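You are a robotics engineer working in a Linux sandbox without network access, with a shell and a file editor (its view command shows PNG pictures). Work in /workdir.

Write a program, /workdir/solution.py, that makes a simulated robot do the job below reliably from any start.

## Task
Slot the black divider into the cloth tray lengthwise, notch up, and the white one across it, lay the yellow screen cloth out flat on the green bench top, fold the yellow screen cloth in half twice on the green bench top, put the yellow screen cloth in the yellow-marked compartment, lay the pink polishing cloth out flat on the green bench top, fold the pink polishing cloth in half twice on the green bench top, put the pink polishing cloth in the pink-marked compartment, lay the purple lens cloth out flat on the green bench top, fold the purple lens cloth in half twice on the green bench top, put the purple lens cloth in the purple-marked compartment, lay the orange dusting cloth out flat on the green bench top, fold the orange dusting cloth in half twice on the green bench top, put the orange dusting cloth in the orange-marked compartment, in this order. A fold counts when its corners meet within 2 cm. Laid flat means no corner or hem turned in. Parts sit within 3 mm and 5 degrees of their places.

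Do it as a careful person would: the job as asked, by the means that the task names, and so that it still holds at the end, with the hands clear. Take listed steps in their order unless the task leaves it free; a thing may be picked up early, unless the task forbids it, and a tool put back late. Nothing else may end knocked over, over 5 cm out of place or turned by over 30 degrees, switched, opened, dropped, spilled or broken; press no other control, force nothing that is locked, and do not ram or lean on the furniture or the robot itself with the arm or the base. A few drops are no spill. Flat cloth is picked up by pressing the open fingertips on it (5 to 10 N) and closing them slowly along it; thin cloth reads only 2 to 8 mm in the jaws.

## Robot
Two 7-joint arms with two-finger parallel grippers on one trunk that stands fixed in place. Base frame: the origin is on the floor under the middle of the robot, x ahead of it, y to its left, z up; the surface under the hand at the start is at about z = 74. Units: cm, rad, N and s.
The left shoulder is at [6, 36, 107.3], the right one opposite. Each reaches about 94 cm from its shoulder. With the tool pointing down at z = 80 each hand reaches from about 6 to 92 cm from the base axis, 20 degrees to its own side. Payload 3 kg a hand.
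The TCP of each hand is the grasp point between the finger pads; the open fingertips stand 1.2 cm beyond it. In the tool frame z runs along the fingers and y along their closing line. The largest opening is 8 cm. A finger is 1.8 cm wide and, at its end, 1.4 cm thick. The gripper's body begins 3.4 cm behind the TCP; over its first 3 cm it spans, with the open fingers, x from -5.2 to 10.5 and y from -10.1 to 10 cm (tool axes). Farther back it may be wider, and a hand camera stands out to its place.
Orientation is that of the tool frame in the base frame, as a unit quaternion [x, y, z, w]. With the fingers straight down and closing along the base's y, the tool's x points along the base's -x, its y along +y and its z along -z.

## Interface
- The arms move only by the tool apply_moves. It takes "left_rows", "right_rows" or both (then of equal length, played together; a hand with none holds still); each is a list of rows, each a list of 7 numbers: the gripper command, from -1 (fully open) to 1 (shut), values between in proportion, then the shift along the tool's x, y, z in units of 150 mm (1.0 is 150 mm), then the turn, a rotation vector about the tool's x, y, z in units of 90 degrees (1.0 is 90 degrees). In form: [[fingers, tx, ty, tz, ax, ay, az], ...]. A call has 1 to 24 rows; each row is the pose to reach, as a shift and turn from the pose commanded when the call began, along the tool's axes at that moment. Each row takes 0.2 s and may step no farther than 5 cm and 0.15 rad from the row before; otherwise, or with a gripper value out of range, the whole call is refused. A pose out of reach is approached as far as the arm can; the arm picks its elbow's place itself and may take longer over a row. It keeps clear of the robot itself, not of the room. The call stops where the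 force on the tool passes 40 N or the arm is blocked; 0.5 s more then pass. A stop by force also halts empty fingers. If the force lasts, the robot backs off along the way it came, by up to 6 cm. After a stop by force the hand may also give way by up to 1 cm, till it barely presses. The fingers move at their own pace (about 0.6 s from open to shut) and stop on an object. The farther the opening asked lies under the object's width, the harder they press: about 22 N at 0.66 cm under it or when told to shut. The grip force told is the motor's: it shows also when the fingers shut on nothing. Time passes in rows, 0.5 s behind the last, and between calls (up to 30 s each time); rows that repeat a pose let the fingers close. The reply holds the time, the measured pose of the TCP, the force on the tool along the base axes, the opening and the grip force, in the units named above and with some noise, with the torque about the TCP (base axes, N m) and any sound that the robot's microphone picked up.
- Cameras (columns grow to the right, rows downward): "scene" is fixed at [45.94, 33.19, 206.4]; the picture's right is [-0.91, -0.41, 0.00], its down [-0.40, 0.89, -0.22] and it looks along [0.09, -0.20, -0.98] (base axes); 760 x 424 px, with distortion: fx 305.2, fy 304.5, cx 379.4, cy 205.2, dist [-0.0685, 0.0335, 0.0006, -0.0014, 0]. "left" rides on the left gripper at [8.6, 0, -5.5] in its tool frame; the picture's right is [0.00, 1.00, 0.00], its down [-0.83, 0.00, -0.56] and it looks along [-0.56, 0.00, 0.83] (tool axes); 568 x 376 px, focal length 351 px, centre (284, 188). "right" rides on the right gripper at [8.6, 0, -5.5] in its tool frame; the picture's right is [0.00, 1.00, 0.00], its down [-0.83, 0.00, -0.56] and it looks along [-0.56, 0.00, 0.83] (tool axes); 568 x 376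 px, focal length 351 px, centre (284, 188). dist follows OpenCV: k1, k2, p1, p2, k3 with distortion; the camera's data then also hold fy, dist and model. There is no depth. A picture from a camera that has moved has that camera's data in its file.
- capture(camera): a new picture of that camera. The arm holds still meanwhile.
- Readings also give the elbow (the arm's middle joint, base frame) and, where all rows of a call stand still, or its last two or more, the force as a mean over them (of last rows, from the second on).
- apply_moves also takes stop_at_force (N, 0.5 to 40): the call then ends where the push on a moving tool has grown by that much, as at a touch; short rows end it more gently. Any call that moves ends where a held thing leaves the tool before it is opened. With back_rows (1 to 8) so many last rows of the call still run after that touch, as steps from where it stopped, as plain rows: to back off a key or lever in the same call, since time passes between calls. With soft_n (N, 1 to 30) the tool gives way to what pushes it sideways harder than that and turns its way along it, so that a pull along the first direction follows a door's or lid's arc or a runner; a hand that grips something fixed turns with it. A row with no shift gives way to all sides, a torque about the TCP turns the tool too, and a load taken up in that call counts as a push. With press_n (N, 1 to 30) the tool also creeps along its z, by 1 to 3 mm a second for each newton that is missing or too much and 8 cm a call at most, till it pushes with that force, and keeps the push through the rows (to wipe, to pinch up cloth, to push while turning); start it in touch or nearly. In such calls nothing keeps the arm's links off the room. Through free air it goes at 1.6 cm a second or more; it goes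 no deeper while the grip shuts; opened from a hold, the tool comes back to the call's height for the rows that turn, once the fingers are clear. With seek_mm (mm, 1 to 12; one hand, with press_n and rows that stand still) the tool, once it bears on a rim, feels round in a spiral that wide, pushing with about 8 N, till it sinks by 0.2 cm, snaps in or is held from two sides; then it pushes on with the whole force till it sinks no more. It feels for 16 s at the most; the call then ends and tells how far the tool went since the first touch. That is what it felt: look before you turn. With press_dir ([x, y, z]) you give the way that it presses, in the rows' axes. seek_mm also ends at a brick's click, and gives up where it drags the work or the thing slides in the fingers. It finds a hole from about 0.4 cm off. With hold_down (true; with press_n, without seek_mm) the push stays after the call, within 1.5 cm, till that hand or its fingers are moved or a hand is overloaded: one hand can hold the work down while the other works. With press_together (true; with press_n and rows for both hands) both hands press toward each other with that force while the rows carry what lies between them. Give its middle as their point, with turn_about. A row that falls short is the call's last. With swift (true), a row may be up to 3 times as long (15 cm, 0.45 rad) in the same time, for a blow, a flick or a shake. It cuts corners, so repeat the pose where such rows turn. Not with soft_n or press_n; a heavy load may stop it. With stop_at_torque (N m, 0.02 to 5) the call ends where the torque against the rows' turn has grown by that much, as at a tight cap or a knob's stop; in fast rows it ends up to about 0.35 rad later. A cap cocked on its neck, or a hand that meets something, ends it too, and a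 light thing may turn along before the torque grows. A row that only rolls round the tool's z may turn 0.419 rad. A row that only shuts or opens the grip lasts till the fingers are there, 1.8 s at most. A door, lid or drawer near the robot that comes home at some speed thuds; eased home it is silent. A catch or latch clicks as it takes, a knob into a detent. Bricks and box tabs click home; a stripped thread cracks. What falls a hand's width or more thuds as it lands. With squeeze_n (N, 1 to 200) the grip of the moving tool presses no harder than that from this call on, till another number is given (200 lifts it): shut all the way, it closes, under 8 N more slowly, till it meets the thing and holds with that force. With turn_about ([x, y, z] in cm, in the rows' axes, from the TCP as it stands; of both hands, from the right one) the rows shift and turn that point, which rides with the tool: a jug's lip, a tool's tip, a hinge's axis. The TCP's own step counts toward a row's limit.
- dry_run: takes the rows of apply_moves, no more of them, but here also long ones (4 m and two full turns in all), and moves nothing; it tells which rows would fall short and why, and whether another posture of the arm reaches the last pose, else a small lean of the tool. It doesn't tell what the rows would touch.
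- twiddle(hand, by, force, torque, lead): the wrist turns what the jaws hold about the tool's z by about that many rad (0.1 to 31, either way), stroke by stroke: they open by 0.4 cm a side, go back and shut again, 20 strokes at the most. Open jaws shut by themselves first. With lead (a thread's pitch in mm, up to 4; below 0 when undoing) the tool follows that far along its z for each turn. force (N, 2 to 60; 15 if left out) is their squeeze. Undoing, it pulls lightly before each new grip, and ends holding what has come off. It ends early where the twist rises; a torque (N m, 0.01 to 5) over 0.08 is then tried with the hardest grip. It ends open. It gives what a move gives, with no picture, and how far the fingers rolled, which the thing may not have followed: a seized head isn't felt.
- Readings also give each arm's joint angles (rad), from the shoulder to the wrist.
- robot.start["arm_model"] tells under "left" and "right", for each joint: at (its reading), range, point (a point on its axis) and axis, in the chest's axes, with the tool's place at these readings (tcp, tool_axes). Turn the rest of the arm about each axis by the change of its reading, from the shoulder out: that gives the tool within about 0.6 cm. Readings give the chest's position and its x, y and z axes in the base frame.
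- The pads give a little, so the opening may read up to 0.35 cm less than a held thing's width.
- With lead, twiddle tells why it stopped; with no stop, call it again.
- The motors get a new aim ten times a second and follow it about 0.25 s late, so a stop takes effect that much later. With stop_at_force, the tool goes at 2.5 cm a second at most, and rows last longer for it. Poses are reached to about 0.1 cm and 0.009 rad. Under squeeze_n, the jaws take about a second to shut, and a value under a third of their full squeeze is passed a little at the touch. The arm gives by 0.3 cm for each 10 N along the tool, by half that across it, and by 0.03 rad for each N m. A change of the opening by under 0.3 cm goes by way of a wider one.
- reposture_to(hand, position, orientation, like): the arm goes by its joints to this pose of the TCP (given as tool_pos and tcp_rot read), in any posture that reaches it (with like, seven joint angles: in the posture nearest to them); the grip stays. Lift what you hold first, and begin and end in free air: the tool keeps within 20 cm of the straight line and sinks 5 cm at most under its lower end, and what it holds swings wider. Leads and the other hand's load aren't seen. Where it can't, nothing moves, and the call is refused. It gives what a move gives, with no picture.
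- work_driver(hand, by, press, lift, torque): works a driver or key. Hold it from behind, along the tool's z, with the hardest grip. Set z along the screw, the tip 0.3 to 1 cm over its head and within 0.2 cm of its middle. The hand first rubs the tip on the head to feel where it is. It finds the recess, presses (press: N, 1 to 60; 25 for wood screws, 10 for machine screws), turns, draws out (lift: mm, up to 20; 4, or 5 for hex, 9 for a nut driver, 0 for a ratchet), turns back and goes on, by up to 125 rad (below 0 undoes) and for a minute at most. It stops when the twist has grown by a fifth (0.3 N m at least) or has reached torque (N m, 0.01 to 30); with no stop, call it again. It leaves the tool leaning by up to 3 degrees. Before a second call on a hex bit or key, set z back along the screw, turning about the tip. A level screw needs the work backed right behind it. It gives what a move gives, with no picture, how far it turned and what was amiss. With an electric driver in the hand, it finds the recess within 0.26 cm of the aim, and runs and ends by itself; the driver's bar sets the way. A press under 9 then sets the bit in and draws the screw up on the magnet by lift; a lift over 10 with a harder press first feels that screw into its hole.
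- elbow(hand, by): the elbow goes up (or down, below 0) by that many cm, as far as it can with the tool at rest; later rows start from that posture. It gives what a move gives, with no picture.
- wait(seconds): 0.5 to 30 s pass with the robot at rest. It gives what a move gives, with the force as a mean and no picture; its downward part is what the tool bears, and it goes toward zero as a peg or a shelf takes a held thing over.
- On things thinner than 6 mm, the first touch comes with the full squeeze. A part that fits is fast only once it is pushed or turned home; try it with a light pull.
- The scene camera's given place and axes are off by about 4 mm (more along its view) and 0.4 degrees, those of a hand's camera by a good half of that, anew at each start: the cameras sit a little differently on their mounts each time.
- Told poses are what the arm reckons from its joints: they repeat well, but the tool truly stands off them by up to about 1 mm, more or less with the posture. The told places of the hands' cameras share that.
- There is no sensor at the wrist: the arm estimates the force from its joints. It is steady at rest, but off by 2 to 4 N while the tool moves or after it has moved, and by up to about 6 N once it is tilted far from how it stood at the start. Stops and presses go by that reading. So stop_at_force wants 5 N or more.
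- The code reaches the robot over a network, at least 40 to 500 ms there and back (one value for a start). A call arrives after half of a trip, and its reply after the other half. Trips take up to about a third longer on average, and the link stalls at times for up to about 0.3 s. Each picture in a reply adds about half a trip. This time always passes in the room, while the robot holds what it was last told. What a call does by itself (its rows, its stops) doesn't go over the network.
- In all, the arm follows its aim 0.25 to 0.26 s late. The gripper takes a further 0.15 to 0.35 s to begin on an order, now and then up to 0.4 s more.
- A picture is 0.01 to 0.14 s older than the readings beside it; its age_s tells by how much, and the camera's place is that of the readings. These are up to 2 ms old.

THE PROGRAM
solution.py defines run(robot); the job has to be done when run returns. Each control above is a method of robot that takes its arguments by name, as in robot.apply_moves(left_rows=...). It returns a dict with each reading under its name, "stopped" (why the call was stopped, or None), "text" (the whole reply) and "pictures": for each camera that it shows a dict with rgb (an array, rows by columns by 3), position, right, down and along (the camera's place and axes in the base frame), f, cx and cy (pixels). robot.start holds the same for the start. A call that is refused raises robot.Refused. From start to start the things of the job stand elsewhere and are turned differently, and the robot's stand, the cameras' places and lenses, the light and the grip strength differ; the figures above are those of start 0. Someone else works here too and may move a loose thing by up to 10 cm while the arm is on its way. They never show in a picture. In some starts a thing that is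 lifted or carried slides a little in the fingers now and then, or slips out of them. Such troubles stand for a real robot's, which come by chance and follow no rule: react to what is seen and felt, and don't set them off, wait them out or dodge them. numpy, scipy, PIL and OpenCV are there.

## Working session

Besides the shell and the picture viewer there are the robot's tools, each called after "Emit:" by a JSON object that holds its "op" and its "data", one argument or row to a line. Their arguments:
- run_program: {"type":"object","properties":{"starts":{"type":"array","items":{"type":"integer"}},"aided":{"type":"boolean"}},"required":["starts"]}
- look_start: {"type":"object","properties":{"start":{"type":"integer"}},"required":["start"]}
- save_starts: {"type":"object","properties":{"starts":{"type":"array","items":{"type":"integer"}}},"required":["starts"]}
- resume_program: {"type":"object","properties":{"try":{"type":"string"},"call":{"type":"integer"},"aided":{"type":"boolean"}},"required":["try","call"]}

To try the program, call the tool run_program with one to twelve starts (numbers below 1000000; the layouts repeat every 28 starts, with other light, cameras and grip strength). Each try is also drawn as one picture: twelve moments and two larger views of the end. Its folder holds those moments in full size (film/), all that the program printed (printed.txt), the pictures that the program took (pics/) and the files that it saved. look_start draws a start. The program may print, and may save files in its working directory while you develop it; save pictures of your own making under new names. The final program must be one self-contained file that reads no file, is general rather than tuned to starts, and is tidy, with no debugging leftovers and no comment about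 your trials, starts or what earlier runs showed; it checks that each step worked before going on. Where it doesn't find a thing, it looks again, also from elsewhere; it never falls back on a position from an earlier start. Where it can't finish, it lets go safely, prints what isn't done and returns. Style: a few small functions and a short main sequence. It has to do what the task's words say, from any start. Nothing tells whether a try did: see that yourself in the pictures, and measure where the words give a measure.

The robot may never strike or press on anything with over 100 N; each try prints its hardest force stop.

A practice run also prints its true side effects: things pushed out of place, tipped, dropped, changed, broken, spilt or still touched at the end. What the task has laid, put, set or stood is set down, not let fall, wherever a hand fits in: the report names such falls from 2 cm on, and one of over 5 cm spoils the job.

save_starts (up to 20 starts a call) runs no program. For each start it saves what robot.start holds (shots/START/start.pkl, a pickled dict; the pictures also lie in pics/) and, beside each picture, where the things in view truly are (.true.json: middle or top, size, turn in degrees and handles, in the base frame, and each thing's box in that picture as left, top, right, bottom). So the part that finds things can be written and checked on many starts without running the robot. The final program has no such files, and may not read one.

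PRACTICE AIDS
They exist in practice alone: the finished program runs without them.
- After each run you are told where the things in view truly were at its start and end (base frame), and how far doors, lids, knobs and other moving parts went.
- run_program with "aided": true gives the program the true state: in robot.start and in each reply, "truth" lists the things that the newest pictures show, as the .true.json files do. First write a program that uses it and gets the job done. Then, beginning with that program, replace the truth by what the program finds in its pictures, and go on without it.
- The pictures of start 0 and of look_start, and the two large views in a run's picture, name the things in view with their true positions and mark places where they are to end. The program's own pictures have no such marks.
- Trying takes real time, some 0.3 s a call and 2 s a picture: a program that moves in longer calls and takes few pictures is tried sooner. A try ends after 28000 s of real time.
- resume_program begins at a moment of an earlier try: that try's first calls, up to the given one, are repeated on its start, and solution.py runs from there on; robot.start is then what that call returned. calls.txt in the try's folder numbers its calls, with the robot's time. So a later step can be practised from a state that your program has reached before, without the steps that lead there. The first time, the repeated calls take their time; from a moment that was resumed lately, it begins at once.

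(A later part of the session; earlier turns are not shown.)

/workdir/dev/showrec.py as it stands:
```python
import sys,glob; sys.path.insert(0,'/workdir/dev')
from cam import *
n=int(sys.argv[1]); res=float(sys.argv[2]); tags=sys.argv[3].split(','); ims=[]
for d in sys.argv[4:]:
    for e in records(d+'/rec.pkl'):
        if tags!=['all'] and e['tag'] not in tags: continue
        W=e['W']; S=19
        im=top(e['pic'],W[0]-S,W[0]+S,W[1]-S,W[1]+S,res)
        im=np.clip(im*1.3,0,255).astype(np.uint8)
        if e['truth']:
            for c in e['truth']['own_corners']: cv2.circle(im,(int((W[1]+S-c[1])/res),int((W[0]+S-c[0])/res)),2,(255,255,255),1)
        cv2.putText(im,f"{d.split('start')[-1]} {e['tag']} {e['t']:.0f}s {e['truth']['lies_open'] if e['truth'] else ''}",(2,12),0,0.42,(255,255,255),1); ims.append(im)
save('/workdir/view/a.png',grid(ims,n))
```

```bash
cd /workdir && for s in 156 157 158 159 160 167; do echo "== $s"; grep -E "rel |end moved|overhang|tips|up |tip at|blunt|misshape|beyond" runs/120_start$s/log.txt | tail -22; done; python3 dev/showrec.py 6 0.14 f1,f2,in runs/120_start15[6789] runs/120_start160 runs/120_start167
```

```text
== 156
  shape [25.05 24.94 24.98 24.85] blunt 0.17 ragged 0.29
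  shape [12.93 25.89 12.16 24.82] blunt 0.30 ragged 0.36
   tip at [20.51  8.29]
   rel strip [[-0.5, -0.1, 0.1], [-0.2, 0.1, 0.5], [-25.7, 0.1, 0.2], [-25.2, -0.3, 0.1]] 25.6
   beyond -0.28
   rel scooped [[-4.6, 0.4, 2.3], [-4.6, 1.0, 3.6], [-25.7, 0.1, 0.2], [-25.2, -0.3, 0.1]] 21.5
   end moved [1.0, -0.0]
   rel land [[2.4, 0.4, 2.0], [2.3, 0.4, 3.4], [0.7, 0.2, 0.3], [2.1, -1.1, 0.3]] 3.5
   rel opened [[0.9, 0.6, 1.7], [-0.2, 0.4, 2.5], [0.7, 0.1, 0.5], [2.3, -1.1, 0.0]] 3.8
   rel wiped [[0.0, 0.2, 0.0], [-0.4, -0.2, -1.3], [0.7, 0.1, -0.1], [2.3, -1.2, 0.0]] 3.1
   rel patted [[0.8, -0.9, 0.5], [-0.3, -0.3, -1.3], [0.7, 0.1, -0.2], [2.3, -1.2, 0.0]] 3.1
   rel folded [[0.8, -0.9, 0.5], [-0.3, -0.3, -1.3], [0.7, 0.1, -0.2], [2.3, -1.2, 0.0]] 3.1
  shape [11.98 14.05 13.13 13.1 ] blunt 1.25 ragged 0.99
   rel pushed [[1.0, -0.7, 0.5], [0.8, 0.6, -1.3], [1.8, 0.0, -0.2], [1.6, -2.1, 0.0]] 3.1
   overhang 4.37
    tips 0.4 [[0.0, 0.3, -2.3], [-0.6, 0.2, 1.9], [0.4, 0.1, 1.7], [1.7, 0.7, -1.0]]
   beyond -1.29
    up 0.4 [[0.1, 0.3, -2.3], [-0.7, 0.2, 1.8], [0.4, 0.1, 1.7], [1.7, 0.7, -0.9]]
   rel drape [[4.5, 0.6, 5.1], [4.4, -0.7, 0.9], [4.3, 0.2, 1.0], [4.7, 1.8, 3.7]] 4.4
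   rel let go [[8.7, 1.3, 1.9], [5.4, -0.6, 0.5], [5.4, 0.2, 0.5], [7.1, 1.9, 0.7]] 4.1
   rel stowed [[9.2, 1.6, 0.7], [5.3, -0.6, 0.5], [5.2, 0.2, 0.5], [7.2, 2.0, 0.5]] 4.5
  shape [12.59 13.97 12.31 12.84] blunt 0.82 ragged 0.77
== 157
  shape [24.85 24.75 25.   24.94] blunt 0.12 ragged 0.33
  shape [12.94 26.18 12.21 24.82] blunt 0.49 ragged 0.46
   tip at [20.57  8.49]
   rel strip [[-1.3, -0.2, 0.1], [-0.3, 0.3, 1.0], [-25.1, -0.6, 0.2], [-26.3, -0.0, 0.0]] 26.0
   beyond -0.16
   rel scooped [[-4.6, -0.0, 2.1], [-4.7, 0.4, 3.3], [-25.1, -0.6, 0.2], [-26.3, -0.0, 0.0]] 21.8
   end moved [1.1, -0.1]
   rel land [[2.5, 0.4, 1.7], [2.5, 0.3, 2.9], [2.2, -0.3, 0.3], [1.1, 0.1, 0.0]] 3.2
   rel opened [[0.1, 1.4, 0.8], [-1.0, 1.9, -1.2], [2.0, -0.4, 0.2], [1.1, 0.1, 0.1]] 4.1
   rel wiped [[-0.9, 1.0, -0.1], [-1.1, 1.4, -1.8], [2.0, -0.4, 0.3], [1.1, 0.1, 0.1]] 4.1
   rel patted [[-1.4, 1.0, -0.7], [-1.0, 1.5, -1.9], [2.0, -0.4, 0.3], [1.1, 0.1, 0.1]] 4.1
   rel folded [[-1.4, 1.0, -0.7], [-1.0, 1.5, -1.9], [2.0, -0.4, 0.3], [1.1, 0.1, 0.1]] 4.1
  shape [12.63 12.57 13.09 13.81] blunt 1.05 ragged 0.80
   rel pushed [[0.4, 1.1, -0.7], [1.0, 1.1, -1.9], [1.6, -2.4, 0.3], [1.3, -1.4, 0.1]] 4.1
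   overhang 4.09
    tips 0.77 [[-1.1, 0.3, -0.1], [0.0, 1.1, 2.1], [1.9, 0.7, -0.9], [1.3, 0.4, -0.3]]
   beyond -1.82
    up 0.41 [[-1.1, 0.2, -0.1], [-0.0, 0.3, 2.3], [1.9, 0.2, -1.0], [1.3, 0.2, -0.4]]
   rel drape [[4.2, -1.2, 2.9], [4.2, -0.5, 0.5], [4.4, 2.0, 3.5], [4.2, 1.2, 3.0]] 3.9
   rel let go [[8.6, -0.8, 1.8], [6.4, 0.1, 0.5], [7.2, 2.2, 0.7], [6.9, 1.4, 0.5]] 3.5
   rel stowed [[9.6, -0.7, 0.8], [7.2, 0.0, 0.5], [7.2, 2.2, 0.6], [6.9, 1.4, 0.5]] 3.7
  shape [14.23 13.61 11.29 13.36] blunt 1.48 ragged 1.23
== 158
  shape [25.37 24.94 25.07 25.22] blunt 0.12 ragged 0.37
  shape [12.84 25.39 12.1  24.96] blunt 0.49 ragged 0.37
   tip at [20.64  8.3 ]
   rel strip [[-0.7, -0.2, 0.1], [0.2, -0.1, 0.2], [-24.7, -0.3, -0.1], [-25.3, 0.2, -0.7]] 25.5
   beyond -0.08
   rel scooped [[-4.5, 0.4, 2.0], [-4.6, 0.1, 2.2], [-24.7, -0.4, 0.0], [-25.3, 0.2, -0.7]] 21.0
   end moved [0.8, -0.0]
   rel land [[2.4, 0.6, 1.7], [2.3, 0.2, 1.8], [0.6, 0.1, 0.2], [0.1, 0.5, -0.3]] 3.1
   rel opened [[1.4, 0.5, 2.0], [-0.1, 1.1, 3.0], [0.7, 0.1, 0.1], [0.1, 0.5, -0.2]] 3.3
   rel wiped [[0.9, 0.3, 1.5], [-1.0, 0.9, -0.9], [0.7, 0.1, 0.1], [0.1, 0.5, -0.2]] 3.1
   rel patted [[0.7, 0.3, 1.3], [-1.0, 0.9, -0.8], [0.7, 0.1, 0.1], [0.1, 0.5, -0.2]] 2.8
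   rel folded [[0.7, 0.3, 1.3], [-1.0, 0.9, -0.8], [0.7, 0.1, 0.1], [0.1, 0.5, -0.2]] 2.8
  shape [12.46 13.56 12.65 12.92] blunt 1.08 ragged 0.84
   rel pushed [[1.4, -1.4, 1.3], [0.7, 0.2, -0.8], [1.3, -1.5, 0.1], [1.1, -0.9, -0.2]] 2.8
   overhang 3.84
    tips 0.41 [[0.9, -0.3, -1.9], [0.4, 0.1, 0.3], [1.5, 0.0, -1.0], [0.9, 0.1, -0.2]]
   beyond -1.25
    up 0.41 [[0.9, -0.3, -2.0], [0.4, 0.1, 0.3], [1.5, -0.0, -1.1], [0.9, 0.1, -0.3]]
   rel drape [[3.9, 1.1, 4.7], [4.2, -0.0, 2.5], [4.2, 1.1, 3.8], [4.3, 0.6, 3.0]] 2.5
   rel let go [[7.5, 1.5, 3.0], [8.3, -0.2, 0.5], [7.7, 1.5, 0.7], [7.1, 0.6, 0.5]] 3.1
   rel stowed [[9.4, 1.6, 3.0], [8.7, -0.3, 0.5], [7.7, 1.4, 0.5], [7.1, 0.6, 0.5]] 3.5
  shape [12.71 14.06 13.35 13.62] blunt 1.20 ragged 1.09
== 159
  shape [25.32 24.91 25.56 25.53] blunt 0.22 ragged 0.44
  shape [12.89 25.26 12.43 25.11] blunt 0.28 ragged 0.19
   tip at [20.31  8.24]
   rel strip [[0.2, 0.2, 0.2], [-0.4, 0.3, 1.2], [-25.2, 0.1, 0.0], [-24.8, 0.1, -0.3]] 25.4
   beyond -2.37
   rel scooped [[-3.0, 0.4, 1.1], [-4.6, 0.3, 3.1], [-25.1, 0.2, 0.0], [-24.8, 0.1, -0.3]] 22.1
   end moved [1.4, -0.8]
   rel land [[4.6, 0.4, 0.6], [3.0, -0.8, 2.7], [1.5, -1.1, 0.4], [0.7, 0.2, -0.4]] 4.1
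   rel opened [[3.6, 0.7, 0.8], [0.2, -0.2, 1.8], [1.2, -0.9, 0.2], [0.7, 0.2, -0.3]] 3.6
   rel wiped [[3.4, 0.6, 0.7], [0.4, -0.3, -0.6], [1.3, -1.0, 0.2], [0.8, 0.2, -0.4]] 3.4
   rel patted [[3.4, 0.6, 0.7], [0.4, -0.3, -0.6], [1.3, -1.0, 0.2], [0.8, 0.2, -0.4]] 3.4
   rel folded [[3.4, 0.6, 0.7], [0.4, -0.3, -0.6], [1.3, -1.0, 0.2], [0.8, 0.2, -0.4]] 3.4
  shape [12.89 13.01 12.82 12.93] blunt 1.31 ragged 0.90
   rel pushed [[3.8, -1.6, 0.7], [1.2, 0.1, -0.6], [1.3, -1.1, 0.2], [1.8, 0.1, -0.4]] 3.4
   overhang 4.12
    tips 0.44 [[2.9, -0.2, 1.1], [0.0, 0.2, 0.0], [1.3, 0.2, -0.7], [0.0, 0.2, 0.1]]
   beyond -1.51
    up 0.42 [[2.9, -0.1, 1.3], [0.0, 0.2, -0.1], [1.3, 0.2, -0.7], [0.0, 0.2, 0.1]]
   rel drape [[2.9, 2.6, 1.6], [4.2, -0.1, 2.6], [4.2, 1.0, 3.4], [4.2, -0.3, 2.6]] 3.3
   rel let go [[3.7, 3.3, 1.2], [6.5, 0.3, 0.5], [6.9, 1.2, 0.9], [6.2, -0.5, 0.9]] 4.6
   rel stowed [[4.3, 3.5, 1.2], [6.3, 0.4, 0.5], [6.9, 1.2, 0.6], [6.4, -0.5, 0.7]] 4.5
  shape [12.87 11.99 12.24 13.15] blunt 1.22 ragged 1.11
== 160
  shape [24.82 24.91 24.7  24.39] blunt 0.20 ragged 0.44
  shape [12.81 25.02 12.22 24.87] blunt 0.53 ragged 0.43
   tip at [21.08  8.65]
   rel strip [[-0.6, -0.1, 0.5], [-0.3, 0.3, 1.3], [-25.3, -0.5, 0.4], [-25.3, -0.2, -0.2]] 25.1
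   beyond -0.21
   rel scooped [[-4.6, 0.1, 1.4], [-4.6, 0.6, 2.5], [-25.2, -0.6, 0.5], [-25.3, -0.2, -0.2]] 20.9
   end moved [0.5, -0.0]
   rel land [[1.9, 0.6, 1.0], [1.9, 0.6, 2.3], [0.3, -0.3, 0.4], [0.1, 0.1, -0.2]] 3.1
   rel opened [[0.6, 0.8, 1.4], [-0.7, 1.6, 3.3], [0.3, -0.3, 0.5], [0.1, 0.1, -0.2]] 3.9
   rel wiped [[0.4, 0.6, 0.5], [-1.8, 1.4, -0.8], [0.3, -0.3, 0.5], [0.1, 0.1, -0.2]] 3.0
   rel patted [[0.3, 0.6, 0.5], [-1.8, 1.4, -0.8], [0.3, -0.3, 0.5], [0.1, 0.1, -0.2]] 3.0
   rel folded [[0.3, 0.6, 0.5], [-1.8, 1.4, -0.8], [0.3, -0.3, 0.5], [0.1, 0.1, -0.2]] 3.0
  shape [12.64 13.57 12.72 12.82] blunt 1.38 ragged 1.03
   rel pushed [[1.9, -1.3, 0.5], [0.9, 0.8, -0.8], [1.3, -1.9, 0.5], [1.4, -1.5, -0.2]] 3.0
   overhang 4.59
    tips 0.53 [[1.1, -0.2, -1.2], [-0.8, 0.0, -0.1], [1.8, 0.1, -1.6], [1.4, 0.2, -0.7]]
   beyond -1.7
    up 0.49 [[1.0, -0.1, -1.2], [-0.9, 0.0, -0.1], [1.8, 0.1, -1.6], [1.4, 0.2, -0.7]]
   rel drape [[3.9, 1.3, 3.9], [5.0, -1.3, 4.6], [4.1, 1.8, 4.2], [4.3, 1.2, 3.5]] 3.2
   rel let go [[6.8, 1.2, 1.7], [8.3, -1.2, 0.5], [7.7, 1.5, 0.9], [7.2, 1.0, 0.5]] 3.1
   rel stowed [[6.9, 1.2, 1.2], [8.3, -1.3, 0.5], [7.8, 1.5, 0.9], [7.2, 1.0, 0.5]] 3.0
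  shape [12.38 11.97 12.96 14.43] blunt 1.28 ragged 0.84
== 167
  shape [24.89 24.78 25.07 24.81] blunt 0.46 ragged 0.40
  shape [11.75 25.62 12.62 22.99] blunt 0.87 ragged 1.13
   tip at [20.72 14.02]
   rel strip [[-0.5, -0.0, 0.1], [0.2, 0.2, 0.3], [-24.9, 0.7, 0.4], [-25.7, 0.8, 0.0]] 25.9
   beyond -0.37
   rel scooped [[-4.6, 0.3, 2.0], [-4.6, 0.2, 2.2], [-24.9, 0.7, 0.4], [-25.7, 0.8, 0.0]] 21.3
   end moved [1.0, -0.2]
   rel land [[2.5, 0.4, 1.7], [2.5, 0.3, 1.9], [0.8, 0.7, 0.2], [0.2, 0.6, 0.0]] 2.9
   rel opened [[1.9, 0.3, 0.9], [0.0, 0.9, 3.1], [0.8, 0.6, 0.4], [0.2, 0.6, 0.1]] 3.0
   rel wiped [[0.8, -1.1, 1.4], [-1.6, 0.0, -0.6], [0.6, 0.3, 0.1], [0.2, 0.6, 0.0]] 3.3
   rel patted [[0.5, -1.1, 1.4], [-1.7, -0.0, -0.6], [0.6, 0.3, 0.1], [0.2, 0.6, 0.0]] 3.1
   rel folded [[0.5, -1.1, 1.4], [-1.7, -0.0, -0.6], [0.6, 0.3, 0.1], [0.2, 0.6, 0.0]] 3.1
  shape [12.6  14.52 12.94 12.44] blunt 1.12 ragged 0.87
   rel pushed [[1.4, -1.6, 1.4], [0.7, 0.7, -0.6], [2.5, -0.8, 0.1], [2.5, -0.2, 0.0]] 3.1
   overhang 4.86
    tips 0.48 [[1.0, -0.3, -2.8], [-0.9, 0.2, 0.6], [0.4, 0.1, -0.5], [0.3, 0.1, -0.1]]
   beyond -1.0
    up 0.48 [[1.0, -0.3, -2.7], [-1.0, 0.2, 0.6], [0.5, 0.1, -0.5], [0.3, 0.2, -0.1]]
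   rel drape [[3.6, 0.9, 5.5], [5.8, -1.3, 3.5], [4.3, 0.4, 3.1], [4.3, -0.1, 2.7]] 3.7
   rel let go [[8.3, 1.2, 2.0], [8.0, -1.6, 0.5], [6.8, 0.2, 0.6], [6.9, -0.2, 0.5]] 3.2
   rel stowed [[8.4, 1.2, 1.4], [8.3, -1.9, 0.5], [6.8, 0.2, 0.6], [6.9, -0.2, 0.5]] 3.2
  shape [13.08 11.97 12.26 14.28] blunt 1.57 ragged 1.29
```

View /workdir/view/a.png

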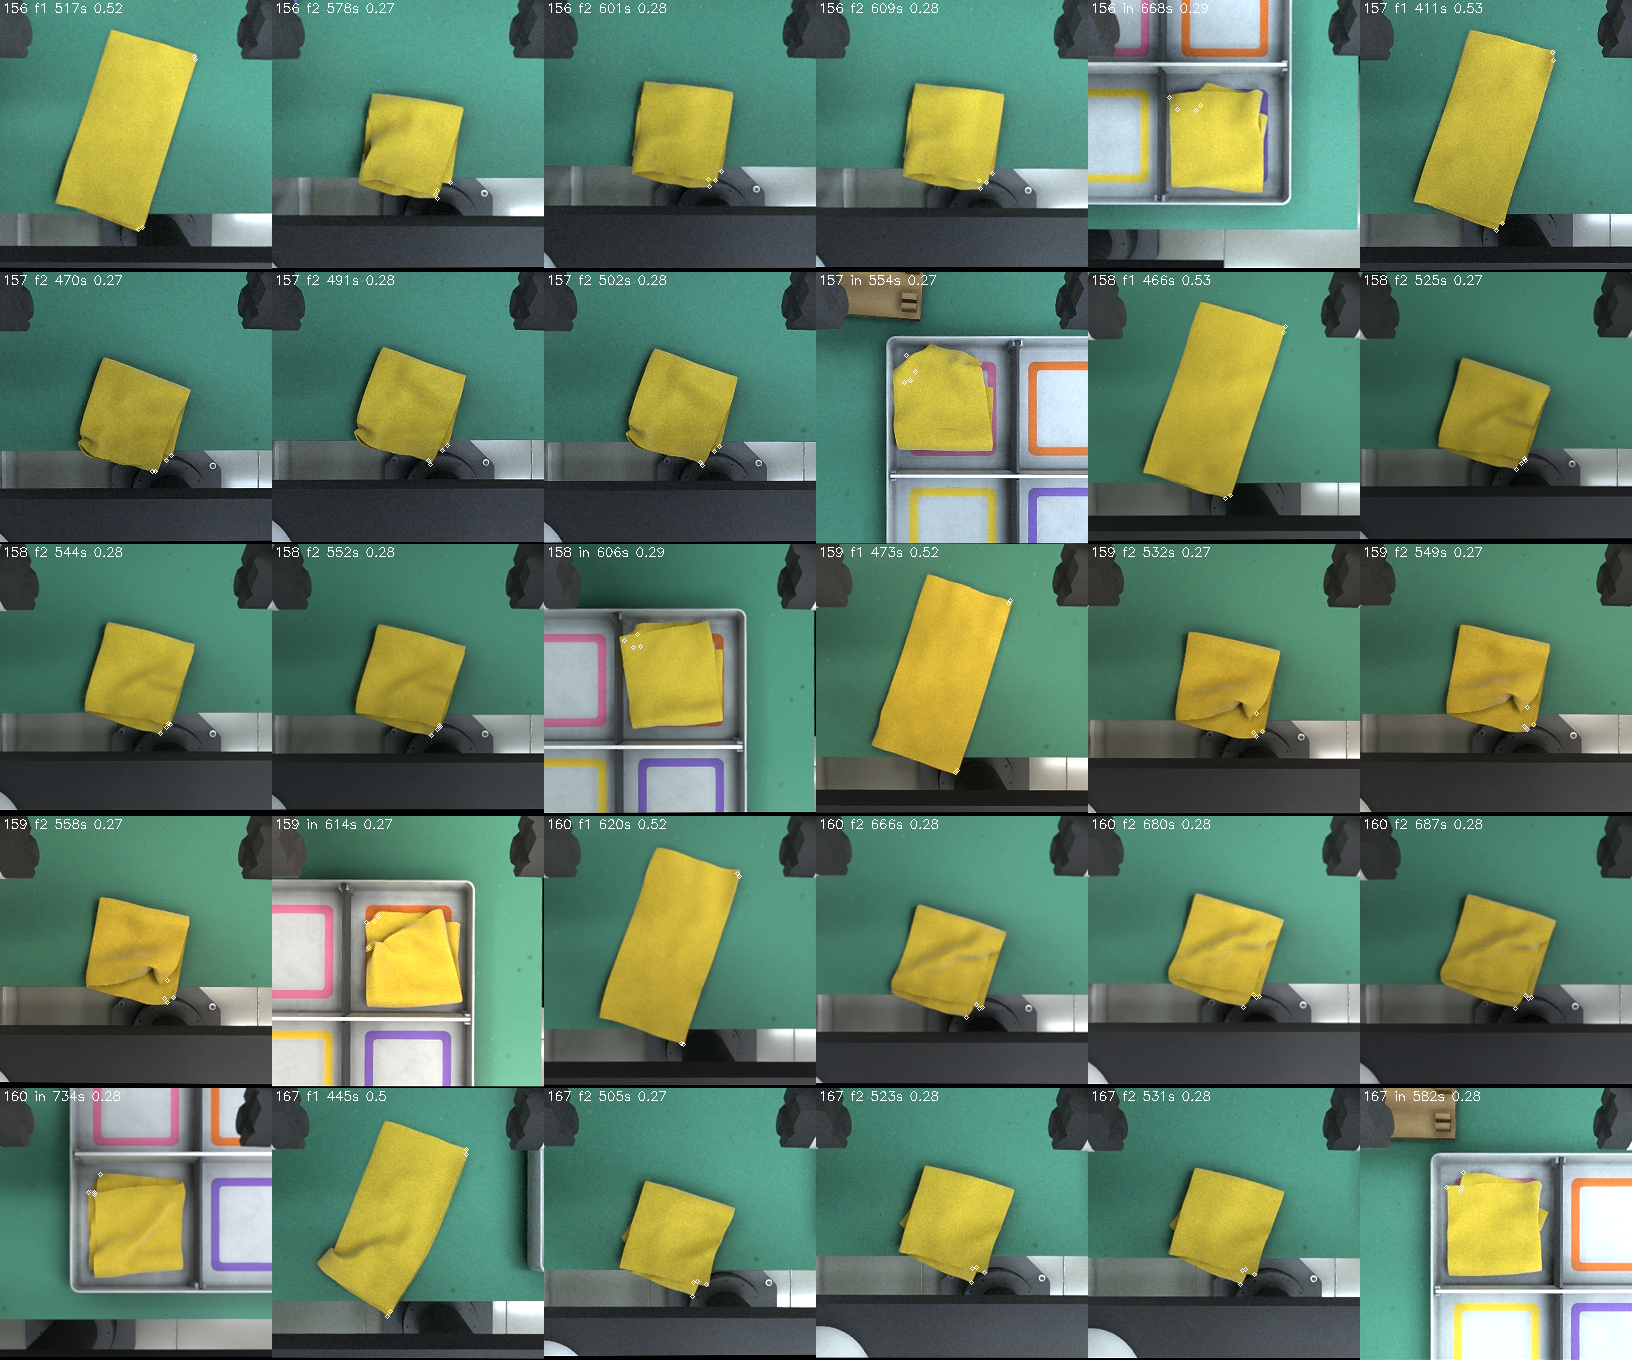

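```bash
cd /workdir; for d in runs/110_* runs/11[2-8]_*; do if grep -q "rel land" $d/log.txt; then echo "== $d"; grep -E "rel (strip|land|opened|wiped|folded|ironed|stowed|let go)|end moved" $d/log.txt | tail -9; fi; done
```

```text
== runs/110_start132
   rel strip [[0.2, -0.0, 0.4], [0.1, -0.0, 0.6], [-24.9, 0.0, 0.9], [-25.0, 0.4, 0.8]] 25.2
   rel land [[1.3, 0.7, 1.4], [1.3, 0.6, 1.9], [0.1, 0.1, 0.2], [0.1, 0.4, 0.1]] 2.2
   rel folded [[1.5, 1.4, 0.8], [0.4, 0.7, 0.1], [2.9, -0.5, 0.3], [3.0, -0.2, 0.1]] 2.8
== runs/110_start136
   rel strip [[-0.7, 0.0, 0.1], [-0.1, -0.0, 0.2], [-25.0, -0.2, 0.4], [-25.9, 0.1, 0.1]] 25.8
   rel land [[1.6, 0.7, 2.1], [1.5, 0.2, 2.5], [1.3, -0.3, 0.3], [0.6, -0.2, 0.1]] 2.6
   rel folded [[2.2, 0.1, 0.8], [0.3, 0.7, 0.6], [3.2, -0.5, 0.2], [2.4, -0.3, 0.1]] 3.2
== runs/110_start138
   rel strip [[-0.1, 0.3, 0.1], [-0.2, 0.0, 0.3], [-25.3, -0.1, 0.4], [-25.5, 0.1, 0.1]] 25.4
   rel land [[1.5, 0.8, 2.0], [1.4, 0.4, 2.3], [0.4, -0.1, 0.8], [0.0, -0.0, 0.1]] 2.6
   rel folded [[1.2, 0.2, 1.0], [-0.0, 0.2, 0.7], [0.7, -0.3, 0.2], [0.4, -0.2, 0.1]] 1.2
== runs/110_start139
   rel strip [[0.1, 0.4, 0.1], [0.1, 0.3, 0.3], [-25.2, 0.4, 0.2], [-25.2, 0.8, 0.1]] 25.3
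   rel land [[2.1, 1.3, 1.9], [1.9, 0.8, 2.5], [0.8, 0.7, 1.0], [0.4, 0.9, 0.2]] 2.8
   rel folded [[1.3, 0.8, 0.7], [0.3, 0.6, 0.6], [0.6, 0.6, 0.2], [0.5, 0.9, 0.1]] 1.0
== runs/110_start140
   rel strip [[0.1, 0.6, 0.1], [-0.5, -0.0, 0.2], [-25.6, -0.0, 0.2], [-25.2, 0.3, 0.1]] 25.7
   rel land [[2.6, 1.3, 1.8], [2.5, 0.3, 2.2], [1.0, 0.5, 0.6], [0.9, 0.7, 0.1]] 2.6
   rel folded [[1.6, 0.4, 0.7], [0.0, 0.4, 0.3], [1.5, -0.1, 0.2], [1.3, 0.3, 0.1]] 1.6
== runs/114_start32
   rel strip [[0.3, -0.1, 0.1], [-0.5, -0.7, 0.3], [-25.5, -1.0, 0.2], [-24.8, -1.2, -0.5]] 25.9
   end moved [1.7, -0.2]
   rel land [[3.4, -0.4, 1.5], [3.3, -0.5, 1.7], [1.6, -0.1, 0.1], [1.5, -0.0, 0.0]] 2.5
   rel opened [[2.1, -0.4, 1.7], [0.9, -0.3, 3.2], [1.6, -0.2, 0.3], [1.6, 0.0, -0.1]] 3.4
   rel wiped [[1.7, -0.5, 0.7], [-0.9, -0.1, -0.6], [1.6, -0.2, 0.1], [1.6, 0.0, 0.0]] 2.9
   rel folded [[1.5, -0.8, 0.8], [-1.2, -0.1, -1.0], [1.5, -0.2, 0.1], [1.6, 0.0, -0.1]] 3.4
== runs/117_start32
   rel strip [[0.1, 0.2, 0.1], [-0.6, -0.1, 0.4], [-25.0, 0.1, -0.8], [-24.8, 0.6, -1.4]] 25.2
   end moved [0.6, -0.5]
   rel land [[2.1, 0.4, 1.5], [2.0, 0.1, 2.0], [-0.1, 0.0, 0.5], [0.1, 0.5, -0.7]] 3.3
   rel opened [[0.0, 0.4, -0.7], [-0.5, 0.1, -1.2], [0.2, 0.2, -1.1], [0.6, 0.7, -1.8]] 1.4
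   rel wiped [[0.1, 0.2, -0.8], [-0.4, 0.0, -1.3], [0.3, 0.3, -1.2], [0.7, 0.7, -1.8]] 1.3
   rel folded [[0.0, 0.2, -0.9], [-0.4, 0.0, -1.4], [0.3, 0.3, -1.3], [0.7, 0.7, -1.9]] 1.3
   rel let go [[8.6, 0.3, 1.1], [6.9, 0.2, 0.5], [6.6, -0.4, 0.5], [-7.1, 3.2, 0.5]] 16.0
   rel stowed [[8.8, 0.2, 0.5], [6.6, 0.0, 0.5], [6.6, -0.4, 0.5], [-7.1, 3.2, 0.5]] 16.3
== runs/118_start32
   rel strip [[-0.0, -0.1, 0.1], [-0.3, -0.1, 0.3], [-24.9, -0.2, 0.4], [-25.0, 0.0, -0.5]] 25.0
   end moved [0.3, -0.0]
   rel land [[1.7, 0.7, 1.7], [1.7, 0.5, 2.4], [0.6, 0.0, 1.1], [0.2, 0.2, -0.7]] 3.4
   rel opened [[0.4, 0.4, 1.1], [-0.6, 0.6, 0.6], [0.2, -0.1, 0.3], [0.3, 0.2, -0.7]] 1.8
   rel wiped [[0.3, 0.3, 1.0], [-0.6, 0.6, 0.5], [0.2, -0.1, 0.2], [0.3, 0.2, -0.7]] 1.7
   rel folded [[0.3, 0.3, 1.0], [-0.5, 0.6, 0.6], [0.2, -0.1, 0.3], [0.3, 0.2, -0.7]] 1.7
   rel let go [[7.4, 0.9, 2.5], [7.6, 0.2, 2.0], [7.2, 0.6, 1.8], [5.6, 0.2, 0.5]] 2.8
   rel stowed [[7.6, 1.0, 1.8], [7.8, 0.1, 1.3], [7.3, 0.6, 1.2], [5.3, 0.2, 0.5]] 2.8
```

```bash
cd /workdir && cat src/1_core.py src/2_vision.py
```

```text
"""Slot two dividers into a tray, then lay out, fold and stow four cloths.

Lengths are in cm and angles in degrees, in the robot's base frame.
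"""
import re
from contextlib import suppress

import cv2
import numpy as np
from scipy.ndimage import distance_transform_edt, map_coordinates
from scipy.optimize import least_squares
from scipy.spatial.transform import Rotation

SIDE = {"left": 1, "right": -1}
OTHER = {"left": "right", "right": "left"}
SHOULDER = {"left": np.array([6.0, 36.0]), "right": np.array([6.0, -36.0])}
CAMERA_PLACE = np.array([8.6, 0.0, -5.5])
CAMERA_AXIS = np.array([-0.56, 0.0, 0.83])
BENCH_Z = 74.0
TOUCH_Z = BENCH_Z + 1.2
TRAY_FLOOR_Z = BENCH_Z + 0.4
TRAY_RIM_Z = BENCH_Z + 4.0
COLOURS = ("yellow", "pink", "purple", "orange")


class Mishap(Exception):
    """A step did not go as planned."""


# ---------------------------------------------------------------- geometry

def norm(v):
    return np.linalg.norm(v, axis=-1)


def unit(v):
    return v / np.maximum(norm(v), 1e-9)[..., None]


def heading(v):
    return np.degrees(np.arctan2(v[1], v[0]))


def towards(angle):
    return np.array([np.cos(np.radians(angle)), np.sin(np.radians(angle))])


def wrap(angle, span=360):
    return (angle + span / 2) % span - span / 2


def turned(points, angle):
    """Points (2D or 3D) turned about the vertical."""
    size = np.shape(points)[-1]
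    return points @ Rotation.from_euler("z", -angle, degrees=True).as_matrix()[:size, :size]


# ------------------------------------------------------------------ motion

def tool_axes(yaw, pitch=0.0, roll=0.0):
    """Fingers down, camera facing along yaw; pitch swings the fingers forward."""
    return Rotation.from_euler("ZYX", [yaw, -pitch, roll], degrees=True).as_matrix() * [-1, 1, -1]


def tool_angles(axes):
    return Rotation.from_matrix(axes * [-1, 1, -1]).as_euler("ZYX", degrees=True) * [1, -1, 1]


def pose(xy=(None, None), z=None, yaw=None, pitch=None, roll=None, gap=None):
    """A waypoint of a hand; whatever is left out stays as it is."""
    return np.array([xy[0], xy[1], z, yaw, pitch, roll, gap], float)


def view_pose(target, distance, yaw, pitch):
    """The waypoint at which a hand's camera looks at a 3D point."""
    place = target - tool_axes(yaw, pitch) @ (CAMERA_PLACE + distance * CAMERA_AXIS)
    return pose(place, place[2], yaw, pitch, 0)


def bearing(hand, xy):
    return heading(xy - SHOULDER[hand])


def reach(hand, xy):
    return norm(xy - SHOULDER[hand])


def easy_yaw(hand, xy, yaw, span=360):
    """The yaw, give or take whole spans, nearest the middle of the wrist's range."""
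    middle = bearing(hand, xy[:2]) - 45 * SIDE[hand]
    return middle + wrap(yaw - middle, span)


class Rig:
    """The robot, moved by waypoints in the base frame."""

    def __init__(self, robot):
        self.robot = robot
        self.state = robot.start
        self.aim = {hand: self.measured(hand) for hand in SIDE}
        self.mount = {hand: np.zeros(6) for hand in SIDE}
        self.rest = {"left": pose((58, 26), 106, -60, 0, 0, 8), "right": pose((44, -60), 106, 60, 0, 0, 8)}

    def place(self, hand):
        return np.array(self.state[hand + "_tool_pos"], float)

    def axes(self, hand):
        return Rotation.from_quat(self.state[hand + "_tcp_rot"]).as_matrix()

    def width(self, hand):
        return self.state[hand + "_width"]

    def holds(self, hand):
        return self.aim[hand][6] < 0.1 and self.width(hand) > 0.11

    def measured(self, hand):
        place = self.place(hand)
        yaw, pitch, roll = tool_angles(self.axes(hand))
        return pose(place, place[2], easy_yaw(hand, place, yaw), pitch, roll, self.width(hand))

    def look(self, hand):
        return remounted(self.robot.capture(camera=hand)["pictures"][hand], self.mount[hand])

    def raise_elbows(self):
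        """Bring back an elbow that has drifted to the side; the hands must be in free air.

        The left elbow is kept leaning inward, away from the wall beside it.
        """
        for hand, lean, play in (("left", 0.17, 0.24), ("right", 0, 0.3)):
            joints, place = self.state[hand + "_joint angles"], self.measured(hand)
            if abs(joints[2] - lean) > play and place[4] < 35:
                swing, twist = SIDE[hand] * np.radians([-bearing(hand, place[:2]), place[3] - bearing(hand, place[:2])])
                upright = [swing - lean, joints[1], lean, joints[3], 0, joints[5], twist]
                before = self.state["t"]  #dbg
                with suppress(self.robot.Refused):
                    self.state = self.robot.reposture_to(hand=hand, position=place[:3].tolist(), like=[*map(float, upright)],
                                                         orientation=list(self.state[hand + "_tcp_rot"]))
                log("   elbow", before, self.state["t"] - before, hand, joints[:3], self.state[hand + "_joint angles"][:3], norm(self.place(hand) - place[:3]), self.state["stopped"])  #dbg

    def move(self, ways, pace=4.7, hold=0, smooth=False, **options):
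        """Take each hand through its waypoints, in step with the other.

        Returns whether a touch that was asked for ended the move. A knock is a Mishap;
        after a stop without force, the move goes on.
        """
        legs = max(len(way) for way in ways.values())
        paths = np.array([[self.aim[hand]] + way + [pose()] * (legs - len(way)) for hand, way in ways.items()])
        for leg in range(legs):
            paths[:, leg + 1] = np.where(np.isnan(paths[:, leg + 1]), paths[:, leg], paths[:, leg + 1])
        for attempt in range(5):
            paths[:, 0, :6] = [self.measured(hand)[:6] for hand in ways]
            stopped, leg = self.follow(dict(zip(ways, paths)), row_moments(paths, pace, hold, smooth), options)
            if not stopped:
                return False
            if "force" in stopped:
                break
            paths = paths[:, min(leg + (attempt > 1 and "reach" in stopped), paths.shape[1] - 2):]
        if "reach" in stopped or "force" in stopped and "stop_at_force" in options:
            return "force" in stopped
        raise Mishap(stopped)

    def follow(self, paths, moments, options):
        """Play the rows of some paths; returns why and on which leg they were stopped, if so."""
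        for first in range(0, len(moments), 24):
            part = moments[first:first + 24]
            tracks = {hand: np.array([np.interp(part, range(len(path)), column) for column in path.T]).T
                      for hand, path in paths.items()}
            rows = {hand + "_rows": [self.row(hand, point) for point in track] for hand, track in tracks.items()}
            try:
                self.state = self.robot.apply_moves(**rows, **options)
            except self.robot.Refused as refusal:
                self.stay(*paths)
                raise Mishap(f"a move was refused: {refusal}") from None
            trace(self, tracks, options)  #dbg
            stopped, short = self.state["stopped"], re.search("out of reach.*", self.state["text"])
            if short and len(paths) == 2 and not stopped:  # such a row ends a call of both hands
                stopped = short[0]
            found = re.search(r"rows? (\d+)", stopped or "")
            last = min(int(found[1]), len(part)) - 1 if found else -1
            self.aim.update({hand: track[last] for hand, track in tracks.items()})
            if stopped:
                self.stay(*paths)
                return stopped, int(np.ceil(part[last])) - 1
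            if first + 24 < len(moments) and any(norm(self.place(hand) - self.aim[hand][:3]) > 0.25 for hand in paths):
                return "a hand falls short", int(part[-1])
        return None, None

    def feel_down(self, hand):
        """Lower a hand slowly till it touches; returns its height."""
        self.move({hand: [pose(z=TOUCH_Z - 0.4)]}, pace=0.08, stop_at_force=5)
        return self.place(hand)[2]

    def feel_in(self, hand):
        """Press what the shut hand holds on a rim and feel round till it sinks."""
        self.state = self.robot.apply_moves(**{hand + "_rows": [[1, 0, 0, 0, 0, 0, 0]] * 2}, press_n=10, seek_mm=4)
        log("   seek", self.state["t"], self.place(hand), self.state["stopped"], [l for l in self.state["text"].split("\n") if "seek" in l or "felt" in l or "sank" in l])  #dbg
        self.stay(hand)

    def stay(self, *hands):
        for hand in hands:
            self.aim[hand][:6] = self.measured(hand)[:6]

    def row(self, hand, point):
        axes = self.axes(hand)
        shift = (point[:3] - self.place(hand)) @ axes / 15
        turn = Rotation.from_matrix(axes.T @ tool_axes(*point[3:6])).as_rotvec(degrees=True) / 90
        return [float(value) for value in (np.clip(1 - point[6] / 4, -1, 1), *shift, *turn)]


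def row_moments(paths, pace, hold, smooth):
    """Where along the paths' legs the rows fall, so that no row steps too far."""
    step = np.abs(np.diff(paths, axis=1))
    turn = np.hypot(step[..., 3] + step[..., 5], step[..., 4])
    rows = np.maximum(np.maximum(norm(step[..., :3]) / pace, turn / 8).max(axis=0), 1)
    marks = np.append(0, np.cumsum(rows if smooth else np.ceil(rows)))
    share = np.linspace(0, 1, int(np.ceil(marks[-1] * (1.5 if smooth else 1))) + 1)[1:]
    if smooth:
        share = share ** 2 * (3 - 2 * share)
    return np.interp(np.append(share, [1] * hold) * marks[-1], marks, range(len(marks)))


# ------------------------------------------------------------------ vision

# Lowest hue, highest hue and lowest saturation.
TINTS = {"yellow": (42, 80, 0.45), "pink": (305, 358, 0.22), "purple": (238, 290, 0.25),
         "orange": (5, 28.5, 0.42), "green": (130, 190, 0.3), "brown": (28.5, 48, 0.27)}


def remounted(picture, error):
    """The picture with its camera shifted and turned by an error given in the camera's axes."""
    axes = np.array([picture["right"], picture["down"], picture["along"]], float)
    right, down, along = Rotation.from_rotvec(error[3:], degrees=True).as_matrix() @ axes
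    return dict(picture, position=picture["position"] + error[:3] @ axes, right=right, down=down, along=along)


def project(picture, points):
    """Pixels at which 3D points show."""
    seen = (points - picture["position"]) @ np.array([picture["right"], picture["down"], picture["along"]]).T
    return picture["f"] * seen[:, :2] / np.maximum(seen[:, 2:], 1e-3) + [picture["cx"] - 0.5, picture["cy"] - 0.5]


def rays(picture, pixels):
    slope = (np.reshape(pixels, (-1, 2)) - [picture["cx"] - 0.5, picture["cy"] - 0.5]) / picture["f"]
    return slope @ np.array([picture["right"], picture["down"]]) + picture["along"]


def on_level(picture, pixels, z):
    """Where pixels lie on the level plane at height z."""
    ray, eye = rays(picture, pixels), picture["position"]
    return np.float32(eye[:2] + ray[:, :2] * (z - eye[2]) / np.minimum(ray[:, 2:], -1e-3))


def hsv(picture):
    return cv2.split(cv2.cvtColor(cv2.GaussianBlur(np.float32(picture["rgb"]) / 255, (0, 0), 0.8), cv2.COLOR_RGB2HSV))


def tint_mask(picture, colour, against_grey=False):
    low, high, pale = TINTS[colour]
    if against_grey:
        cast = np.median(picture["rgb"], axis=(0, 1))
        picture = dict(picture, rgb=picture["rgb"] / cast * cast.mean())
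        low, high, pale = low - 6, high + 8, 0.2
    hue, saturation, value = hsv(picture)
    return np.uint8((hue > low) & (hue < high) & (saturation > pale) & (saturation * value > 0.03))


def square(size):
    return np.ones((size, size), np.uint8)


def contours(mask, mode=cv2.RETR_EXTERNAL):
    return [c for c in cv2.findContours(mask, mode, cv2.CHAIN_APPROX_NONE)[0] if len(c) > 40]


def middle_of(outline):
    moments = cv2.moments(np.float32(outline))
    return np.array([moments["m10"], moments["m01"]]) / moments["m00"]


def see_marks(picture):
    """Middles of the tray's coloured frames that show whole, by colour."""
    marks = {}
    for colour in COLOURS:
        for contour in contours(tint_mask(picture, colour), cv2.RETR_LIST):
            outline = on_level(picture, contour, TRAY_FLOOR_Z)
            area, box = cv2.contourArea(outline), np.prod(cv2.minAreaRect(outline)[1])
            if cv2.contourArea(contour, oriented=True) > 0 and 85 < area < 135 and area > 0.93 * box:
                marks[colour] = middle_of(outline)
    return marks


def see_bars(picture, shade, top_z):
    """Black or white bars standing over the bench, each as (middle, direction, length) of its top edge."""
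    _, saturation, value = hsv(picture)
    green = tint_mask(picture, "green")
    if not green.any():
        return []
    ground = green | tint_mask(picture, "brown")
    bright = value > 0.7 * np.median(value[green > 0])
    bars = []
    for contour in contours(cv2.morphologyEx(np.uint8((saturation < 0.27) & (bright == (shade == "white"))),
                                             cv2.MORPH_OPEN, square(3))):
        blob = cv2.drawContours(np.zeros_like(green), [contour], 0, 1, -1)
        around = cv2.dilate(blob, square(11)) > cv2.dilate(blob, square(7))
        outline = on_level(picture, contour, top_z)
        _, size, angle = cv2.minAreaRect(outline)
        if max(size) < 12 or min(size) > 7 or ground[around].mean() < 0.55:
            continue
        angle += 90 * (size[0] < size[1])
        along, across = turned(outline - picture["position"][:2], -angle).T
        far = np.percentile(across, 90 if across.mean() > 0 else 10)
        middle = [(along.min() + along.max()) / 2, far - 0.15 * np.sign(far)]
        bars.append((picture["position"][:2] + turned(middle, angle), angle, np.ptp(along)))
    return bars


def see_cloth(picture, colour, z=BENCH_Z + 0.15):
    """Outline of a cloth that lies at height z, or None."""
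    core = cv2.morphologyEx(tint_mask(picture, colour), cv2.MORPH_OPEN, square(3))
    solid = cv2.erode(core, square(21))
    outlines = [on_level(picture, contour, z) for contour in contours(core)
                if (cv2.drawContours(np.zeros_like(core), [contour], 0, 1, -1) & solid).any()]
    outlines = [outline for outline in outlines if 25 < cv2.contourArea(outline) < 900]
    return max(outlines, key=cv2.contourArea, default=None)


def see_spread(picture, colour):
    """The places on the bench's level at which a colour shows."""
    mask = cv2.morphologyEx(tint_mask(picture, colour), cv2.MORPH_OPEN, square(5))
    return on_level(picture, np.argwhere(mask)[:, ::-1], BENCH_Z)


def colours_along(picture, places, z):
    """The colours that show at a row of places, about height z."""
    points = np.array([[*xy, z + rise] for rise in (-0.3, 0, 0.3) for xy in places])
    pixels = np.float32(project(picture, points)).reshape(3, -1, 2)
    return cv2.remap(np.float32(picture["rgb"]), pixels, None, cv2.INTER_LINEAR, borderMode=cv2.BORDER_REPLICATE).mean(axis=0)


def see_notch(picture, middle, angle, z):
    """Where a bar's face is cut through at height z, or None."""
    along = np.arange(-8, 8, 0.04)
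    face = colours_along(picture, middle + along[:, None] * towards(angle), z)
    before, after = np.roll(face, 16, axis=0), np.roll(face, -16, axis=0)
    narrowness = norm(face - (before + after) / 2) - norm(before - after)
    peak = narrowness.argmax()
    contrast = norm(face - (before + after)[peak] / 2) * (np.abs(along - along[peak]) < 0.64)
    log("   notch", narrowness[peak], along[peak])  #dbg
    return middle + along[contrast > contrast.max() / 2].mean() * towards(angle) if narrowness[peak] > 18 else None


def see_dark_line(picture, place, angle, z):
    """Where a black bar, seen from above, crosses a line through a place. Its sharp edge tells it from its shadow."""
    run = np.arange(-13, 13, 0.04)
    value = colours_along(picture, place + run[:, None] * towards(angle), z).max(axis=1)
    fall = (np.roll(value, 4) - np.roll(value, -4)) * (np.abs(run - run[value.argmin()]) < 1.2)
    edge = np.abs(fall).argmax()
    return place + (run[edge] + 0.22 * np.sign(fall[edge])) * towards(angle) if value.min() < 0.65 * np.median(value) else None


def see_corners(outline):
    """Sharp outward corners of an outline, each as (tip, one edge's direction, the other's)."""
    ring = outline if cv2.contourArea(outline, oriented=True) > 0 else outline[::-1]
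    ring = np.vstack([ring, ring[:1]])
    run = np.append(0, np.cumsum(norm(np.diff(ring, axis=0))))
    ring = np.column_stack([np.interp(np.arange(0, run[-1], 0.1), run, column) for column in ring.T])
    ahead = unit(np.roll(ring, -35, axis=0) - np.roll(ring, -6, axis=0))
    behind = unit(np.roll(ring, 35, axis=0) - np.roll(ring, 6, axis=0))
    chord = unit(np.roll(ring, -20, axis=0) - np.roll(ring, 20, axis=0))
    bulge = np.sum((ring - np.roll(ring, 20, axis=0)) * turned(chord, -90), axis=1)
    peaks = (bulge > 0.8) & (bulge == np.max([np.roll(bulge, shift) for shift in range(-15, 16)], axis=0))
    return list(zip(ring[peaks], ahead[peaks], behind[peaks]))


def see_rectangle(outline, ahead=0):
    """Corners of the four-sided fit to an outline, looking ahead: near left, near right, far right, far left."""
    middle, _, angle = cv2.minAreaRect(outline)
    facings = ahead + wrap(angle - ahead, 90) + np.array([90, 180, 270, 0])
    points = np.column_stack([outline - middle, np.ones(len(outline))])
    lines = np.array([[*towards(side), -np.max(points[:, :2] @ towards(side))] for side in facings])
    for _ in range(3):
        depths = -points @ lines.T
        clear = np.sort(depths)[:, 1] > 1.5
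        for index, side in enumerate(facings):
            out, along = turned(points[clear & (depths.argmin(axis=1) == index), :2], -side).T
            if len(out) > 20:
                slope, offset = np.polyfit(along, out, 1)
                lines[index] = np.append(turned([1, -slope], side), -offset) / np.hypot(1, slope)
    meets = np.cross(lines, np.roll(lines, -1, axis=0))
    return middle + meets[:, :2] / meets[:, 2:]
```

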